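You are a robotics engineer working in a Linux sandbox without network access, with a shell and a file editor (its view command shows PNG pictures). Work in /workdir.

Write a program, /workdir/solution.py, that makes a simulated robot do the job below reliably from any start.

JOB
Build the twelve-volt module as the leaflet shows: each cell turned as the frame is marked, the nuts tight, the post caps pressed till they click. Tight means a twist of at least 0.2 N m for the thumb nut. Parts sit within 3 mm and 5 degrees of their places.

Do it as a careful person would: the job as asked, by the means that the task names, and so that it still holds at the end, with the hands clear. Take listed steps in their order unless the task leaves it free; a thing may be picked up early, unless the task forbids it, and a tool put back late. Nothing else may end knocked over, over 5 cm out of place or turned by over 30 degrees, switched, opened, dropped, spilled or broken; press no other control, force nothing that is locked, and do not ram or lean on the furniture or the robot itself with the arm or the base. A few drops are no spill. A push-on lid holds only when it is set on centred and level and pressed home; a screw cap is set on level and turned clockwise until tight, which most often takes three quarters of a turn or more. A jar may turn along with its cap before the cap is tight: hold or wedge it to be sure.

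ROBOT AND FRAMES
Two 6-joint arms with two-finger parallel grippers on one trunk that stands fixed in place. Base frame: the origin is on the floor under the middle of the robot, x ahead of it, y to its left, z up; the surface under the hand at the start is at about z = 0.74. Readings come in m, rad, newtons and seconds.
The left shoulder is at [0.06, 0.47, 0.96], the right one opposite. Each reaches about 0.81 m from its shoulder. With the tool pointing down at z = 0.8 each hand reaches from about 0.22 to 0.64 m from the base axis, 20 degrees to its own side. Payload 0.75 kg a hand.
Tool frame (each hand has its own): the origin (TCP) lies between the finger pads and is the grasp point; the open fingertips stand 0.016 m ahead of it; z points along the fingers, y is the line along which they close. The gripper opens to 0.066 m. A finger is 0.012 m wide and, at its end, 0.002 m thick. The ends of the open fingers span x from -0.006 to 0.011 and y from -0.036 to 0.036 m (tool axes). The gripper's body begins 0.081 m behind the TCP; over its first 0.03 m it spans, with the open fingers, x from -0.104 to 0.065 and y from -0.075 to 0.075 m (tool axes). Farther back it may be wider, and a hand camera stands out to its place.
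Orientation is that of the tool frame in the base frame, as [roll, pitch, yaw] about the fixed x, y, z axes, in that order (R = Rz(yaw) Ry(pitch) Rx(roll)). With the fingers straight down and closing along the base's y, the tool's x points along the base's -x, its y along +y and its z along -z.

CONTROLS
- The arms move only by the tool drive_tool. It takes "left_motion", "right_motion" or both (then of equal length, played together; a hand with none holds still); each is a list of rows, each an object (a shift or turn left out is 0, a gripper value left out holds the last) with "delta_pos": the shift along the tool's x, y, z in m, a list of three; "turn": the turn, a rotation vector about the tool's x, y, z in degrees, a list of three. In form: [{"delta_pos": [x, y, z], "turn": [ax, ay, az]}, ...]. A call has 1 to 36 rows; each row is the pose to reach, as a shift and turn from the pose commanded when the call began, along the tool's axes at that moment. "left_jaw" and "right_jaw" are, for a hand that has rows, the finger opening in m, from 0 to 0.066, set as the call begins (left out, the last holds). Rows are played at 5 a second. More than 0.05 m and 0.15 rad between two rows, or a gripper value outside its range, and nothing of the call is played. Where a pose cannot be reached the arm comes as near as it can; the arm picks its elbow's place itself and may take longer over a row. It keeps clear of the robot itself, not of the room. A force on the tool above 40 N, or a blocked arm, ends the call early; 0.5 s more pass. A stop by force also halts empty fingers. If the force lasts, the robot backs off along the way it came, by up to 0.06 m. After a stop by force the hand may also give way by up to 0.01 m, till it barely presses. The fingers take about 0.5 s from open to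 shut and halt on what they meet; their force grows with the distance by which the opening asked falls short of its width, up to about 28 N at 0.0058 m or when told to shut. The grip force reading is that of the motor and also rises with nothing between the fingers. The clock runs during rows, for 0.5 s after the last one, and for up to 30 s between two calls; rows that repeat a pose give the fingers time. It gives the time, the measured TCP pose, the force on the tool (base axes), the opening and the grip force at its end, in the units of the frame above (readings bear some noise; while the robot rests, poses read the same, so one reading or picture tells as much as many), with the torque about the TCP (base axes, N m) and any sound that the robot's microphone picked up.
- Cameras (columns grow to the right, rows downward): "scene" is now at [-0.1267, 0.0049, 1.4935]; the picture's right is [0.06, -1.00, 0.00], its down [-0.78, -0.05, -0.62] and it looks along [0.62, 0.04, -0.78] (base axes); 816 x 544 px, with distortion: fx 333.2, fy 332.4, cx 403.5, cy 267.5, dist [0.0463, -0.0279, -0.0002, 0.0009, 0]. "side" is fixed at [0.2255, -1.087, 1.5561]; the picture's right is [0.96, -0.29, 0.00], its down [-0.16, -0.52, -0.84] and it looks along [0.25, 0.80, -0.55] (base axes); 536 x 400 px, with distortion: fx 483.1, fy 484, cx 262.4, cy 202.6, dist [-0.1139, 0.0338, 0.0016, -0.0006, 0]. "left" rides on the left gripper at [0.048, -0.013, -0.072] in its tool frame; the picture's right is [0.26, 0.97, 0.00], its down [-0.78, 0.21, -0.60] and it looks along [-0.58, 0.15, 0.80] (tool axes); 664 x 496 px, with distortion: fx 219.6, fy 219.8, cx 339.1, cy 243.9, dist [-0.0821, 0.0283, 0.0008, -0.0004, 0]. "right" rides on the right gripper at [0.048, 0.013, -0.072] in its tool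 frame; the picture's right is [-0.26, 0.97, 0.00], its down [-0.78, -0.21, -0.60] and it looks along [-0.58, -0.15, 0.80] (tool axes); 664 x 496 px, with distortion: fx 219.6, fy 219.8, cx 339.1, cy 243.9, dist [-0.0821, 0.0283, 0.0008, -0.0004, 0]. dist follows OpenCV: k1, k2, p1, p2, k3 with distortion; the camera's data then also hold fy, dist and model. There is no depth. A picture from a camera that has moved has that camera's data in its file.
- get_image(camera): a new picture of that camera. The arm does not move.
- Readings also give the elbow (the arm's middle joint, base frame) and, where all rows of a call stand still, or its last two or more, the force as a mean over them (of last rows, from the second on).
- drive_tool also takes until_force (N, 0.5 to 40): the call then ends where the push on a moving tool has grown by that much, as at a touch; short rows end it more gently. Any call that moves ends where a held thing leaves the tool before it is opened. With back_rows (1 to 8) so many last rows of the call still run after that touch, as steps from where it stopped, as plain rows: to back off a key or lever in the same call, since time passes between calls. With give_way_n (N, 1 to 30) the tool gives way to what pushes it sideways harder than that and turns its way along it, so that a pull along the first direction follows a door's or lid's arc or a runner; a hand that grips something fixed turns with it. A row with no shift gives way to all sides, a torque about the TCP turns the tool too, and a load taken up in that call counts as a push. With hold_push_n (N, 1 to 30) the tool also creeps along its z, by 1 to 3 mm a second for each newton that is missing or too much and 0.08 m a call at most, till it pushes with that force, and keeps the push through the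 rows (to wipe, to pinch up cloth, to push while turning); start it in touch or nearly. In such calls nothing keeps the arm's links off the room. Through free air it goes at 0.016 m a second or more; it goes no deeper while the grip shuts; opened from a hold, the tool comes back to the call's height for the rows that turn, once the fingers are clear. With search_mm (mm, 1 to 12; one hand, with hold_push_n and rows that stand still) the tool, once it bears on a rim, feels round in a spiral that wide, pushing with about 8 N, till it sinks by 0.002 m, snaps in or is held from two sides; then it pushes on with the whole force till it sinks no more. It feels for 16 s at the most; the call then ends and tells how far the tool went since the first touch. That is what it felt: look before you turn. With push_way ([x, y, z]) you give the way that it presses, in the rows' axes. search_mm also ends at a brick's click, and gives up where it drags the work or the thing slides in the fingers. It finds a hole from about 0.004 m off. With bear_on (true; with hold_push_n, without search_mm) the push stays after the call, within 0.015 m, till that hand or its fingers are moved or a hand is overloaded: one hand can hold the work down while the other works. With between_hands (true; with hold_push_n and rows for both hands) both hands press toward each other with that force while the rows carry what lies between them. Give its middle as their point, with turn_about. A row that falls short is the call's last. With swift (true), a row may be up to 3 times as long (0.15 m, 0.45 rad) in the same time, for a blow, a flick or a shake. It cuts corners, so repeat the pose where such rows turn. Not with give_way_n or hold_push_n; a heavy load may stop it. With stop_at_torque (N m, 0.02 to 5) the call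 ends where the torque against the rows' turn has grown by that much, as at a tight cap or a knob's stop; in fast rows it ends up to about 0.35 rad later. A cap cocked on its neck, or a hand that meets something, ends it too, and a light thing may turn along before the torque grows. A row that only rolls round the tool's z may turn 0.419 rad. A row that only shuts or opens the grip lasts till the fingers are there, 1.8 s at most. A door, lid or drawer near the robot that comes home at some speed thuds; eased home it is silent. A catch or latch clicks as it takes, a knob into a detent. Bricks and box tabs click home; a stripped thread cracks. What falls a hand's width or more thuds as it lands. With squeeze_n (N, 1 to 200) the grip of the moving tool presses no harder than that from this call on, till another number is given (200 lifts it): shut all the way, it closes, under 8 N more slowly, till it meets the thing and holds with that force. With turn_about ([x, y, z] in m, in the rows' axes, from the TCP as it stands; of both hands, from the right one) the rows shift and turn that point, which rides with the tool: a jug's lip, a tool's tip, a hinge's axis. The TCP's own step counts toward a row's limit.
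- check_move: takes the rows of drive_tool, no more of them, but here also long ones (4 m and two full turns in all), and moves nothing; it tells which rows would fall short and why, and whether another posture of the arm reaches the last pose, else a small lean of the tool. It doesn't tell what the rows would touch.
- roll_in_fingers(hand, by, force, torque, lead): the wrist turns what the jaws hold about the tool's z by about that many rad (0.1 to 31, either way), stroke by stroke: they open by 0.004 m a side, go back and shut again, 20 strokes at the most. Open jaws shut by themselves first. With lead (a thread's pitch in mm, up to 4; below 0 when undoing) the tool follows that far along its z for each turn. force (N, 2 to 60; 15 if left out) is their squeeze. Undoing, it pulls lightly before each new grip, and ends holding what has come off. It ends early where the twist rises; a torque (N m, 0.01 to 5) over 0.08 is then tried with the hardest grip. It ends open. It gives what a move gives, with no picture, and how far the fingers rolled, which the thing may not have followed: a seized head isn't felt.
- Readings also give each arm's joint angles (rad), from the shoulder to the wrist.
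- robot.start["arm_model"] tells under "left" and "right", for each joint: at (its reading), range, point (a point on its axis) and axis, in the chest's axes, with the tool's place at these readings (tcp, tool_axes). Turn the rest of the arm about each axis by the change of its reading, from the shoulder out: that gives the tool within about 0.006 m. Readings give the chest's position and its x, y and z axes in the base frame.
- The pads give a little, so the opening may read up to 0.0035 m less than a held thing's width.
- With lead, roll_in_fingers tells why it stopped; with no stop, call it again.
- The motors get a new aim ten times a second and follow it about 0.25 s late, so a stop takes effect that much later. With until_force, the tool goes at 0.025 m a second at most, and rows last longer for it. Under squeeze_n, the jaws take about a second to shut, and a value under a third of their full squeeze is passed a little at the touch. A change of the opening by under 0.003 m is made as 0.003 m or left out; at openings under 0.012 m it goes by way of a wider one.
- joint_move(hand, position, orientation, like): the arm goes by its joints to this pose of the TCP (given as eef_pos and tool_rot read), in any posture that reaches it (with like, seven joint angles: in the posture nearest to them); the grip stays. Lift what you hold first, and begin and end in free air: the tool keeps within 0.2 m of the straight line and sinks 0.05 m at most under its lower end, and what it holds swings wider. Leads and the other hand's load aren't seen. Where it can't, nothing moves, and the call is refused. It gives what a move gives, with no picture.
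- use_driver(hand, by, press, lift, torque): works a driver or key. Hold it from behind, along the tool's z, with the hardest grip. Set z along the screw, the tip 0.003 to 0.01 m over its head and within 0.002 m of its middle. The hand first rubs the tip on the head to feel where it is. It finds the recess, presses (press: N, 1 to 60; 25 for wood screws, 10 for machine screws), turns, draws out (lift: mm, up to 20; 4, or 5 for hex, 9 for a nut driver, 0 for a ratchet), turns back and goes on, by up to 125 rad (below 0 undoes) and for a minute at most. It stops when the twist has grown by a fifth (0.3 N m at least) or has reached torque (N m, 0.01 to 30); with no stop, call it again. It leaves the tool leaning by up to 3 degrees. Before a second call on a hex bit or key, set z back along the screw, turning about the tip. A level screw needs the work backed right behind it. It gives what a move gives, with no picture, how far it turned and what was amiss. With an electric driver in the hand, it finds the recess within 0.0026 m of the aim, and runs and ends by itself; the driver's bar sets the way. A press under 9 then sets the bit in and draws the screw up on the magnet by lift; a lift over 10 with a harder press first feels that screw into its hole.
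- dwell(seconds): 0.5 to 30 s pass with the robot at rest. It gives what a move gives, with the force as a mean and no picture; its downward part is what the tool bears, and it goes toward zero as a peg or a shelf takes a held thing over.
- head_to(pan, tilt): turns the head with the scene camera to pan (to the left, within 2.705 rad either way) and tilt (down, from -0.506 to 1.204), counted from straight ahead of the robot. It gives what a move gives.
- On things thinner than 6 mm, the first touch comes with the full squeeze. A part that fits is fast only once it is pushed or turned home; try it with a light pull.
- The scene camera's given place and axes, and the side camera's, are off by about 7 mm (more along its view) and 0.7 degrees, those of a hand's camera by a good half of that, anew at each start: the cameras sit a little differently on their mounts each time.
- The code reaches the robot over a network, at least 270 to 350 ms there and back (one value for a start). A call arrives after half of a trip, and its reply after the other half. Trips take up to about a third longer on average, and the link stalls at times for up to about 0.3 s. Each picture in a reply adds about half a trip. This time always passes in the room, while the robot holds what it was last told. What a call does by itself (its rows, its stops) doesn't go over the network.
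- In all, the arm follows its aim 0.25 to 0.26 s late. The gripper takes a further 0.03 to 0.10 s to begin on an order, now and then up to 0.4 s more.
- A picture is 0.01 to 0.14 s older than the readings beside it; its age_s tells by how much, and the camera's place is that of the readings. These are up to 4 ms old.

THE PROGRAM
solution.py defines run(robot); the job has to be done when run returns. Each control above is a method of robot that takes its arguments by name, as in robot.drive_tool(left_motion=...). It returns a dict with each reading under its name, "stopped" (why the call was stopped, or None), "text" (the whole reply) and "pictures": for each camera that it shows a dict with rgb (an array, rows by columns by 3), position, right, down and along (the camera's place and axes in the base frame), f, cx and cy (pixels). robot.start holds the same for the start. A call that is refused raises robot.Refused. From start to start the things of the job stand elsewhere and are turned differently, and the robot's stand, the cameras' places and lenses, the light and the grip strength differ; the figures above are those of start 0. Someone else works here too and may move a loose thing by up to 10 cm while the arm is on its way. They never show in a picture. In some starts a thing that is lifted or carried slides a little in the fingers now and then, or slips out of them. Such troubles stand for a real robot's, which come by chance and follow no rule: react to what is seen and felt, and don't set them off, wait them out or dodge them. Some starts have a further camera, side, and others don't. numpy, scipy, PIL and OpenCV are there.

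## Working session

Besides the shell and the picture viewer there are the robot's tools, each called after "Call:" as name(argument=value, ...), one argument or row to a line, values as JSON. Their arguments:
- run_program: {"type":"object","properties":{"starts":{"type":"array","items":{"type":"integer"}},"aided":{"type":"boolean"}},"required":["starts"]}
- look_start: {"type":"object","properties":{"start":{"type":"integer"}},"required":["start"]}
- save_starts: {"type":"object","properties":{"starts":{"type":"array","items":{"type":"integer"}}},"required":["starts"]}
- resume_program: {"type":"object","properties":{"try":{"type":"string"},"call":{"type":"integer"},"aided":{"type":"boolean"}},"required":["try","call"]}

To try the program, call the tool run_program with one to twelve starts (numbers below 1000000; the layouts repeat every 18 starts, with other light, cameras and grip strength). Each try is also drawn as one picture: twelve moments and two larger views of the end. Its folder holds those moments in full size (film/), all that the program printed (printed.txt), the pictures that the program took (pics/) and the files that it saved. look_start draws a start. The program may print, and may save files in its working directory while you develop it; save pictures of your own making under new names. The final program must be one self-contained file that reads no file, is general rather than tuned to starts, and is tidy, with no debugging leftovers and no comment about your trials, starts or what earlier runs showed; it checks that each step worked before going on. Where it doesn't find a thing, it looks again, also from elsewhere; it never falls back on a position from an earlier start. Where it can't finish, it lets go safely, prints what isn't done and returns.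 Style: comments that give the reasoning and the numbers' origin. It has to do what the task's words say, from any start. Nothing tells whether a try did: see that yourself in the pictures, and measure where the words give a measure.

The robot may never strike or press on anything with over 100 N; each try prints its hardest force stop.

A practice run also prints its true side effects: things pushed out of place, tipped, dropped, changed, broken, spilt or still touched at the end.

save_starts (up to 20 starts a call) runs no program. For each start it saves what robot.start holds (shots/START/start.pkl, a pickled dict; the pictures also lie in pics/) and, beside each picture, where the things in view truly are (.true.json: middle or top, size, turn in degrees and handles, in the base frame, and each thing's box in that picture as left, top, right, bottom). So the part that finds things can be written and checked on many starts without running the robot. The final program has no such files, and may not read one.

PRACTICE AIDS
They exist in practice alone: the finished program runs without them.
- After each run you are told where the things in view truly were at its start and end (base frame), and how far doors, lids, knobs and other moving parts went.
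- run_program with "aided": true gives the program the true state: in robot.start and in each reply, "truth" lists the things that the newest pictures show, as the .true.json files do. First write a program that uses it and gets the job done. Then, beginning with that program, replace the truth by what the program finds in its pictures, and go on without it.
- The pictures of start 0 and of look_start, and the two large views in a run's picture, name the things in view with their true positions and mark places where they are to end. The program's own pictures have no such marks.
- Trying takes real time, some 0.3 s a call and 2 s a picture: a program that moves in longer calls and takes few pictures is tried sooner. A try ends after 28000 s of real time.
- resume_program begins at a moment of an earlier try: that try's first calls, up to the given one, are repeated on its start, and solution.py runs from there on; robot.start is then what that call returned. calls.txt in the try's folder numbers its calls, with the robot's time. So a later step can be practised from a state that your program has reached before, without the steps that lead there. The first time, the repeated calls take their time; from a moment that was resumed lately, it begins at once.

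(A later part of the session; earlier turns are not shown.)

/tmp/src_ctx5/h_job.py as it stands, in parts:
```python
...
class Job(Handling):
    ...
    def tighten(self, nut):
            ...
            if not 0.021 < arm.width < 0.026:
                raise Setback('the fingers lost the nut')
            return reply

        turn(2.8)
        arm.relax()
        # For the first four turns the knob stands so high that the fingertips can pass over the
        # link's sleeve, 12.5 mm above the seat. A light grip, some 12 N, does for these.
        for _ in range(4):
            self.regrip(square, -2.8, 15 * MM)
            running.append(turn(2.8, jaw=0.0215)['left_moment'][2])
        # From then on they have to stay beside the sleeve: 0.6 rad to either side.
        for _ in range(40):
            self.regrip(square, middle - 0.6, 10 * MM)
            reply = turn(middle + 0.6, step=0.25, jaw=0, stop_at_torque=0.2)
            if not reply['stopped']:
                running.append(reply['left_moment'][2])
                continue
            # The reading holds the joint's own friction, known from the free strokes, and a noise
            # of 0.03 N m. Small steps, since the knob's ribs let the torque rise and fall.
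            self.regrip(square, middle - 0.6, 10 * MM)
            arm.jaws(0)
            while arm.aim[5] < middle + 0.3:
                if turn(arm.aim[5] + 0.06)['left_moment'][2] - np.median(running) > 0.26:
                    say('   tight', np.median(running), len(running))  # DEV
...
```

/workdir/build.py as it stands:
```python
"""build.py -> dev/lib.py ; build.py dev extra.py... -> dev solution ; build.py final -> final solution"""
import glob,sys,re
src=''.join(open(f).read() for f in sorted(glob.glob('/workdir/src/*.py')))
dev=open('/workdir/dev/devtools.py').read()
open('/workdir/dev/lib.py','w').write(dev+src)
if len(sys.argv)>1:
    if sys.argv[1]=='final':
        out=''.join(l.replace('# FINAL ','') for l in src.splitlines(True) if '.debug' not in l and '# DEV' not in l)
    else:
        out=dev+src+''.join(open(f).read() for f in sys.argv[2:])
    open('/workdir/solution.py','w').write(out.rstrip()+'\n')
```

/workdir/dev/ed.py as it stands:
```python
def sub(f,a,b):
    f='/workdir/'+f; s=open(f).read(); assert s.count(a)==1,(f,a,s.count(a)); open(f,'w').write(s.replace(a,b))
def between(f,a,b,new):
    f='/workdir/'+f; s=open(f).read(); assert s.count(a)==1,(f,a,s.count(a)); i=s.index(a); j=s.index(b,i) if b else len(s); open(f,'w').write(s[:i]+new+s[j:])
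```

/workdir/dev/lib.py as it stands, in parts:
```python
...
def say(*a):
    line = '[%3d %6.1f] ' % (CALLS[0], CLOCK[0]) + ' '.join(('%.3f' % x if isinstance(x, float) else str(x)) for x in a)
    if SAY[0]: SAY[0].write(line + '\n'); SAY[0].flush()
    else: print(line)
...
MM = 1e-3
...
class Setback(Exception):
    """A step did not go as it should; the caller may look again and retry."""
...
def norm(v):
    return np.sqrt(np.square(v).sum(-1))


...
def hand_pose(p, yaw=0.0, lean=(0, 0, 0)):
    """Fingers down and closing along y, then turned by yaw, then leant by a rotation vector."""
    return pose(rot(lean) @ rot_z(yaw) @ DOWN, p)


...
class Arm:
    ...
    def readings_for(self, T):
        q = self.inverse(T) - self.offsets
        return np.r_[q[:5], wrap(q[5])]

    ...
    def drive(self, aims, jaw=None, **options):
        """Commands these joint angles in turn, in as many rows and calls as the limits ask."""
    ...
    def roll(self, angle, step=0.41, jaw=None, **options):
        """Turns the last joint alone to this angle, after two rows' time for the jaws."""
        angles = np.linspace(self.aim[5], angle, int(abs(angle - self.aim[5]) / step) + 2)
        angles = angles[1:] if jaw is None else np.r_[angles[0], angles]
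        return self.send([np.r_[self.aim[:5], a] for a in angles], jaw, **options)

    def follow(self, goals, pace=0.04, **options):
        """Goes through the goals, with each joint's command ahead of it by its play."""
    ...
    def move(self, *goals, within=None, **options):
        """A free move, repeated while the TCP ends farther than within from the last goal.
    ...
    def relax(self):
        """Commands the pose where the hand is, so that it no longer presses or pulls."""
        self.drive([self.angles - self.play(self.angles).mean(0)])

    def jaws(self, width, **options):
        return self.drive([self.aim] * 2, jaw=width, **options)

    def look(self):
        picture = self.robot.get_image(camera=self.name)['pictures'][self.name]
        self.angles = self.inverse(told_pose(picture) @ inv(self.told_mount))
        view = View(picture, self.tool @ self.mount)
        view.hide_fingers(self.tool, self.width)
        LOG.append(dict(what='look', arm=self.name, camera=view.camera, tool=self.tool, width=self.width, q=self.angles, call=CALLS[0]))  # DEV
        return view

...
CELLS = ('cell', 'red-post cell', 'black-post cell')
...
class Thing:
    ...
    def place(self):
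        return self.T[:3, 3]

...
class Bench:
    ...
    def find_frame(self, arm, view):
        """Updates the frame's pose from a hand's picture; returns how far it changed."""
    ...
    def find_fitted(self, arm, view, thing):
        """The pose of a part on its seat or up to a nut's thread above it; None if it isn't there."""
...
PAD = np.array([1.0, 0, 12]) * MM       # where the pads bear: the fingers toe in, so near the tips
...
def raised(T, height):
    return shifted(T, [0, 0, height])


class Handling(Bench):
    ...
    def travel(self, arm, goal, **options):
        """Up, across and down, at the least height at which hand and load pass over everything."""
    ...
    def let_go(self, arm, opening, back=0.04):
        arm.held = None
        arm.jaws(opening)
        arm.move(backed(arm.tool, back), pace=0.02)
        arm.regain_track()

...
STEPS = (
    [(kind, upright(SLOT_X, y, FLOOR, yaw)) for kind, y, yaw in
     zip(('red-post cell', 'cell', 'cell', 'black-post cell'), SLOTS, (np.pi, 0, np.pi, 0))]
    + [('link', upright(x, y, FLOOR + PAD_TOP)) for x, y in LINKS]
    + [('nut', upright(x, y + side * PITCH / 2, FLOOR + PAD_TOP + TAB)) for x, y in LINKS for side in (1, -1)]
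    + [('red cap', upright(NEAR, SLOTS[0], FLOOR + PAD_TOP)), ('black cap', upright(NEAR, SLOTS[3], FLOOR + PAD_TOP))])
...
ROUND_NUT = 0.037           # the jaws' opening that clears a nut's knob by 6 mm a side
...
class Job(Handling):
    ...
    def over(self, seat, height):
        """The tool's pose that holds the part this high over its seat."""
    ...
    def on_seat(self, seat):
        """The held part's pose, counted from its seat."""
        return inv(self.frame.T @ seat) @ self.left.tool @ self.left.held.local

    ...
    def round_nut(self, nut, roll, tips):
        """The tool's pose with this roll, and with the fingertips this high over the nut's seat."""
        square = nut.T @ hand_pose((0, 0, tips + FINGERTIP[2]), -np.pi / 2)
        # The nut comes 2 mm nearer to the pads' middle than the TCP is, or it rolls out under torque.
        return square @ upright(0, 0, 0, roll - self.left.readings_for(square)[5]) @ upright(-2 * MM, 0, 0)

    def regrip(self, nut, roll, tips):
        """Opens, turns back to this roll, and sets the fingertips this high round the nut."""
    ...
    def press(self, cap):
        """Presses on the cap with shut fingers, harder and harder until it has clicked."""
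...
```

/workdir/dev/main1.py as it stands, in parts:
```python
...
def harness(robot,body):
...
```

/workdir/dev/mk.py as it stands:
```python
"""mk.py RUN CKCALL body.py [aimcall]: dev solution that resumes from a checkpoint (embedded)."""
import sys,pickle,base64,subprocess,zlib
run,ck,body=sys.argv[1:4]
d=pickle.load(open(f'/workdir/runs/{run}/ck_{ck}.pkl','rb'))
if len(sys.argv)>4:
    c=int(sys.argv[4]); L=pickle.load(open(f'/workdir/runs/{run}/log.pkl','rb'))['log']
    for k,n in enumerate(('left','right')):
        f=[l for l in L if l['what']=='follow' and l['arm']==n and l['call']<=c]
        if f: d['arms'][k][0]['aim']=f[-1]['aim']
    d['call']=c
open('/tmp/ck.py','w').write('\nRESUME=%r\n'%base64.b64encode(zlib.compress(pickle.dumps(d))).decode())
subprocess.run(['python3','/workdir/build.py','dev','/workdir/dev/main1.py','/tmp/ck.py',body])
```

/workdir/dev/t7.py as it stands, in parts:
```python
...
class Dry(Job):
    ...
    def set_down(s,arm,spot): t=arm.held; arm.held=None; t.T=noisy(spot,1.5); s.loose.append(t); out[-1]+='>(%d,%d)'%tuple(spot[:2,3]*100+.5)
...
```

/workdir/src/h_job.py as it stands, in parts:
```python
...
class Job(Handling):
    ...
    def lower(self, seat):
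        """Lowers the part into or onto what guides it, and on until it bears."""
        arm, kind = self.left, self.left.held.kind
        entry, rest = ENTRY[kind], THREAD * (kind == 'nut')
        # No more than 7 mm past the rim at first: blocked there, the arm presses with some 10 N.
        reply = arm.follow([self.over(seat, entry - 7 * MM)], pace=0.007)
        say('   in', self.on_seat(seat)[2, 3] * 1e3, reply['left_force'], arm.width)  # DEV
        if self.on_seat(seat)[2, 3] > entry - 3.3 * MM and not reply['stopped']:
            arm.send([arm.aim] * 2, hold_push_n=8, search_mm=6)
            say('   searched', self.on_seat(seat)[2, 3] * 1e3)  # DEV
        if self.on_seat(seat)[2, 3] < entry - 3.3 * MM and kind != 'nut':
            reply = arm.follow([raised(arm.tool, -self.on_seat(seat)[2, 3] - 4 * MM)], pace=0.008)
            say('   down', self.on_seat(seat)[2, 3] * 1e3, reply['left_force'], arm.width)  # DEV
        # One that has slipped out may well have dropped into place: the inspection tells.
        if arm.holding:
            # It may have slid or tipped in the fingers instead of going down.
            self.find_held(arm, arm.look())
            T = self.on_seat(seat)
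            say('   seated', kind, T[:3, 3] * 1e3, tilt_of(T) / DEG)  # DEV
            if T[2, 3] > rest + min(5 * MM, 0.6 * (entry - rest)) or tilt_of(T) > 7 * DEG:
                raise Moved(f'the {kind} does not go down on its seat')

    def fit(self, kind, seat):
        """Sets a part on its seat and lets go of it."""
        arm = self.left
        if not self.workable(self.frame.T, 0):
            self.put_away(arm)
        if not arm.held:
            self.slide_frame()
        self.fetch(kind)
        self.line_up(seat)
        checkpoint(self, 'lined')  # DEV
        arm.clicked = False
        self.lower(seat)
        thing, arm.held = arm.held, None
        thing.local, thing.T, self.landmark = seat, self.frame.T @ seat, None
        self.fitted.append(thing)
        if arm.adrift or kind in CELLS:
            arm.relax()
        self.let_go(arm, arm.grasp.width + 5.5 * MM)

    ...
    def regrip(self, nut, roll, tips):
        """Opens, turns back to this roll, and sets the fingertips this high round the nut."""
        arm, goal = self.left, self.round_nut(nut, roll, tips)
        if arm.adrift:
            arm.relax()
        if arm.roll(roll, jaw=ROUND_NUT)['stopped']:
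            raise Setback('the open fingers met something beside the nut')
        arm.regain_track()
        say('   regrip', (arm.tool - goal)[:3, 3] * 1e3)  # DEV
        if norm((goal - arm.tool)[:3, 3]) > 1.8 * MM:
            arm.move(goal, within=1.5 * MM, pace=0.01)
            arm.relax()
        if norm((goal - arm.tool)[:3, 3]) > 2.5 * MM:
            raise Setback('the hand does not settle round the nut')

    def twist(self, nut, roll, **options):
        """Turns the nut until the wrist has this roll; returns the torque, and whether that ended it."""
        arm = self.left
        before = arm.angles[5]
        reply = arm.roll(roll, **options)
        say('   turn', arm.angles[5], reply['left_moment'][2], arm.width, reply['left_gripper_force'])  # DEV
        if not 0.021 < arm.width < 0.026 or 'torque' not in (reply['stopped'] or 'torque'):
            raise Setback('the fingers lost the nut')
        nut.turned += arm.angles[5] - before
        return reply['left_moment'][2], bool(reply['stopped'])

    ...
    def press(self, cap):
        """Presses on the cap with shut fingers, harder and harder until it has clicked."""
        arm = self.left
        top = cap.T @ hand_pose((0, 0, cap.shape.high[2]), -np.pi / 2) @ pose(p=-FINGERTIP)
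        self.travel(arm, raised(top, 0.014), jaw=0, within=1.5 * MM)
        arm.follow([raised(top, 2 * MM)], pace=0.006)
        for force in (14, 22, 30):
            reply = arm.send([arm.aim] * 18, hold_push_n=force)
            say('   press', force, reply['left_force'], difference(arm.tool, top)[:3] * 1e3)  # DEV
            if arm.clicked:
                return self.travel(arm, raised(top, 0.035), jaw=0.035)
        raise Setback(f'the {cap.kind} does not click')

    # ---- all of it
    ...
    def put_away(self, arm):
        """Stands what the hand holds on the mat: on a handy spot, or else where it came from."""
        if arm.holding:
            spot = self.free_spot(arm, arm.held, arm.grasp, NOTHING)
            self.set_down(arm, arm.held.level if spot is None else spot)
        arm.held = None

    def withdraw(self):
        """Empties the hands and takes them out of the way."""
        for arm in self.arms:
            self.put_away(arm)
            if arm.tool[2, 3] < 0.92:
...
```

```bash
cd /workdir/dev; cat > b3.py <<'E'
def tr(job,k='red post'):
    job.left.look(); return [(t['centre'],t['foot_top_z'],t['yaw'],t['tilt']) for t in job.robot.truth if k in t['name']]
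def pull(job,cap,squeeze):
    arm=job.left; hold=cap.T@hand_pose((0,0,0.018+PAD[2]),-np.pi/2)
    job.travel(arm,raised(hold,0.02),jaw=0.036); arm.move(hold,within=1.5*MM,pace=0.01)
    r=arm.drive([arm.aim]*8,jaw=0,squeeze=squeeze); say('shut',arm.width,r['left_gripper_force'])
    r=arm.follow([raised(hold,0.008)],pace=0.004,squeeze=squeeze); say('pulled',squeeze,arm.width,r['left_force'],(arm.tool-hold)[2,3]*1e3,tr(job))
    T=job.find_fitted(arm,arm.look(),cap)
    arm.follow([hold],pace=0.004,squeeze=squeeze); job.let_go(arm,0.03,0.03); say('after',tr(job))
def body(job):
    arm=job.left; kind,seat=STEPS[13]; arm.clicked=False
    r=arm.follow([job.over(seat,0.002)],pace=0.007); say('gentle',job.on_seat(seat)[2,3]*1e3,r['left_force'],arm.clicked,tr(job))
    cap,arm.held=arm.held,None; cap.local,cap.T=seat,job.frame.T@seat; job.fitted.append(cap); job.let_go(arm,0.028); say('released',tr(job))
    pull(job,cap,2)
    try: job.press(cap)
    except Setback as e: say(e)
    say('pressed',arm.clicked,tr(job))
    pull(job,cap,2); pull(job,cap,4)
    for nut in job.fitted[7:10]:
        middle=arm.readings_for(nut.T@hand_pose((0,0,0.03),-np.pi/2))[5]
        job.travel(arm,job.round_nut(nut,middle,0.032),jaw=ROUND_NUT); job.find_frame(arm,arm.look()); job.regrip(nut,middle+0.4,10*MM); arm.jaws(0)
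        def yaw():
            arm.look(); return min((t for t in job.robot.truth if 'nut' in t['name']),key=lambda t:norm(np.array(t['centre'][:2])-nut.place[:2]))['yaw']
        out=[yaw()]
        for k in range(9):
            r=arm.roll(arm.aim[5]-0.04); out.append((round(arm.angles[5]-middle,3),r['left_moment'][2],yaw()))
        say('breakaway',out); job.let_go(arm,arm.width+6*MM)
def run(robot): harness(robot,body)
E
python3 mk.py 025_start7 857 /workdir/dev/b3.py
```

```text
(no output)
```

Call:
resume_program(
  try="025_start7",
  call=857,
  aided=true,
)

```text
start 7: the program ran to its end; ended at 1873 s after 123 calls; force stops 1, the hardest at 40 N; side effects: none; picture: runs/033_start7/film.png
truly, at the start (base frame, m): module frame middle [0.532, 0.033, 0.762], turned -96.0 degrees; red-post cell middle [0.672, 0.207, 0.793], turned -109.0 degrees; two-stud cell middle [0.689, 0.304, 0.79], turned 96.0 degrees; two-stud cell middle [0.542, 0.277, 0.79], turned -84.0 degrees; black-post cell middle [0.568, 0.367, 0.793], turned -116.0 degrees; sleeved copper link middle [0.682, -0.339, 0.747], turned -55.0 degrees; sleeved copper link middle [0.467, -0.378, 0.747], turned -105.0 degrees; sleeved copper link middle [0.622, -0.318, 0.747], turned -82.0 degrees; thumb nut middle [0.476, -0.163, 0.753], turned -86.0 degrees; thumb nut middle [0.48, -0.212, 0.753], turned -86.0 degrees; thumb nut middle [0.483, -0.262, 0.753], turned -86.0 degrees; thumb nut middle [0.528, -0.159, 0.753], turned -86.0 degrees; thumb nut middle [0.531, -0.209, 0.753], turned -86.0 degrees; thumb nut middle [0.535, -0.259, 0.753], turned -86.0 degrees; red post cap middle [0.383, 0.06, 0.753], turned -109.0 degrees; black post cap middle [0.397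, -0.014, 0.753], turned -88.0 degrees
truly, at the end (base frame, m): module frame middle [0.39, 0.174, 0.762], turned -103.0 degrees; red-post cell middle [0.412, 0.239, 0.802], turned -103.0 degrees; two-stud cell middle [0.392, 0.151, 0.799], turned -103.0 degrees; two-stud cell middle [0.402, 0.195, 0.799], turned 77.0 degrees; black-post cell middle [0.382, 0.106, 0.802], turned 77.0 degrees; sleeved copper link middle [0.417, 0.12, 0.842], turned -104.0 degrees; sleeved copper link middle [0.438, 0.209, 0.842], turned 75.0 degrees; sleeved copper link middle [0.366, 0.179, 0.842], turned 75.0 degrees; thumb nut middle [0.443, 0.232, 0.846], turned -35.0 degrees; thumb nut middle [0.371, 0.202, 0.846], turned -106.0 degrees; thumb nut middle [0.423, 0.144, 0.846], turned -64.0 degrees; thumb nut middle [0.433, 0.187, 0.846], turned -34.0 degrees; thumb nut middle [0.361, 0.158, 0.846], turned -42.0 degrees; thumb nut middle [0.413, 0.099, 0.846], turned 153.0 degrees; red post cap middle [0.381, 0.247, 0.848], turned -162.0 degrees; black post cap middle [0.33, 0.484, 0.753], turned 1.0 degrees
ended well at 1873.0 980
```

```bash
cd /workdir/runs/033_start7; grep -vE "focus|direct|learn|regrip" say.txt | sed 's/np.float64//g' | cut -c1-420
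```

```text
[859 1726.0] gentle 2.502 [0.2, -1.7, 2.8] False [([0.381, 0.247, 0.85], [0.837, 0.864], -167.0, 1)]
[862 1729.3] released [([0.381, 0.246, 0.849], [0.836, 0.862], -164.0, 0)]
[865 1740.1] shut 0.022 3.100
[867 1742.0] pulled 2 0.022 [0.1, 0.4, -7.0] 7.993 [([0.381, 0.246, 0.86], [0.847, 0.873], -162.0, 0)]
[868 1742.0]    inspect red cap 0.846 39 [-0.4  -0.58 12.54  1.    0.07 -0.  ] 0.685
[872 1748.0] after [([0.381, 0.247, 0.849], [0.836, 0.862], -163.0, 0)]
[875 1756.6] TEXT drive_tool heard: snap
[875 1756.6]    press 14 [-0.9, -1.5, 16.8] [0.13 0.17 0.7 ]
[879 1761.0] pressed True [([0.381, 0.247, 0.848], [0.835, 0.861], -163.0, 0)]
[882 1771.8] shut 0.023 2.000
[884 1773.6] pulled 2 0.023 [3.4, -0.6, -8.1] 6.876 [([0.381, 0.247, 0.848], [0.835, 0.861], -163.0, 0)]
[885 1773.6]    inspect red cap 0.822 45 [ 0.17 -0.05  1.58  0.55 -0.53 -0.  ] 0.766
[889 1779.2] after [([0.381, 0.247, 0.848], [0.835, 0.861], -163.0, 0)]
[892 1786.8] shut 0.022 5.900
[894 1788.7] pulled 4 0.022 [2.1, -0.2, -8.9] 4.458 [([0.381, 0.247, 0.848], [0.835, 0.861], -162.0, 0)]
[895 1788.7]    inspect red cap 0.841 44 [ 0.1  -0.06  1.2   0.89 -0.46 -0.  ] 0.765
[899 1794.5] after [([0.381, 0.247, 0.848], [0.835, 0.861], -162.0, 0)]
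[924 1817.7] breakaway [-54.0, ((0.386), -0.36, -54.0), ((0.345), -0.35, -52.0), ((0.306), -0.33, -50.0), ((0.265), -0.34, -47.0), ((0.224), -0.32, -45.0), ((0.178), -0.27, -43.0), ((0.142), -0.22, -40.0), ((0.095), -0.21, -38.0), ((0.055), -0.22, -36.0)]
[951 1843.2] breakaway [-53.0, ((0.379), -0.32, -53.0), ((0.345), -0.34, -51.0), ((0.3), -0.29, -49.0), ((0.256), -0.24, -46.0), ((0.217), -0.27, -44.0), ((0.175), -0.21, -42.0), ((0.133), -0.2, -39.0), ((0.088), -0.13, -37.0), ((0.044), -0.13, -34.0)]
[978 1869.4] breakaway [-110.0, ((0.38), -0.31, -110.0), ((0.326), -0.24, -109.0), ((0.295), -0.33, -109.0), ((0.255), -0.29, -109.0), ((0.211), -0.21, -108.0), ((0.173), -0.22, -108.0), ((0.127), -0.14, -108.0), ((0.095), -0.28, -108.0), ((0.059), -0.31, -106.0)]
```

```bash
cd /workdir/dev; python3 - <<'E'
from ed import *
J='src/h_job.py'
sub(J,"""            reply = arm.follow([raised(arm.tool, -self.on_seat(seat)[2, 3] - 4 * MM)], pace=0.008)""",
"""            # A cap is only set on here; it is pressed home later, slowly and from above.
            reply = arm.follow([raised(arm.tool, -self.on_seat(seat)[2, 3] - 4 * MM * ('cap' not in kind))], pace=0.008)""")
between(J,"        thing, arm.held = arm.held, None\n        thing.local, thing.T, self.landmark","        if arm.adrift or kind in CELLS","        self.count_as_fitted(seat)\n")
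sub(J,'''    def fit(self, kind, seat):''','''    def count_as_fitted(self, seat):
        """Books the left hand's part as on its seat, until an inspection finds otherwise."""
        thing, self.left.held = self.left.held, None
        thing.local, thing.T, self.landmark = seat, self.frame.T @ seat, None
        self.fitted.append(thing)

    def fit(self, kind, seat):''')
between(J,"        if norm((goal - arm.tool)[:3, 3]) > 1.8 * MM:","    def twist(",'''        for _ in range(4):
            if norm((goal - arm.tool)[:3, 3]) < 1.8 * MM:
                return
            arm.move(goal, within=1.5 * MM, pace=0.01)
            arm.relax()
        if norm((goal - arm.tool)[:3, 3]) > 2.5 * MM:
            raise Setback('the hand does not settle round the nut')

''')
sub(J,'''        raise Setback(f'the {cap.kind} does not click')
''','''        # The microphone may have missed the click.
        if not self.withstands_pull(cap):
            raise Setback(f'the {cap.kind} does not click')

    def withstands_pull(self, cap):
        """Pulls at the cap with a squeeze of 2 N, whose friction is under the 5 N that a push fit bears."""
        arm = self.left
        hold = cap.T @ hand_pose((0, 0, 18 * MM + PAD[2]), -np.pi / 2)
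        self.travel(arm, raised(hold, 0.02), jaw=0.036)
        arm.move(hold, within=1.5 * MM, pace=0.01)
        arm.drive([arm.aim] * 8, jaw=0, squeeze=2)
        arm.follow([raised(hold, 8 * MM)], pace=0.004, squeeze=2)
        pinched, T = 0.019 < arm.width < 0.025, self.find_fitted(arm, arm.look(), cap)
        arm.follow([hold], pace=0.004, squeeze=2)
        self.let_go(arm, 0.03, 0.03)
        return pinched and T is not None and T[2, 3] - cap.place[2] < 6 * MM
''')
sub(J,'''            self.set_down(arm, arm.held.level if spot is None else spot)
        arm.held = None''','''            self.set_down(arm, arm.held.level if spot is None else spot)
        elif arm is self.left and arm.held and arm.held.kind == STEPS[len(self.fitted)][0]:
            # Lost right over its seat, it may well have dropped into place.
            seat = STEPS[len(self.fitted)][1]
            if norm(self.on_seat(seat)[:2, 3]) < 0.015:
                self.count_as_fitted(seat)
        arm.held = None''')
E
cd ..; python3 build.py; cd dev; Q=1 timeout 500 python3 t7.py 0 1 2 3 4 5 6 7 8 9 10 11 12 13 14 15 16 17; cd ..; python3 build.py dev dev/main1.py dev/full.py
```

```text
0:7/5s 1:7/6s 2:9/7s 3:8/5s 4:9/6s 5:4/2s 6:8/7s 7:7/5s 8:9/8s 9:8/5s 10:8/6s 11:10/6s 12:5/4s 13:7/5s 14:8/5s 15:8/5s 16:8/5s 17:8/7s 
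```

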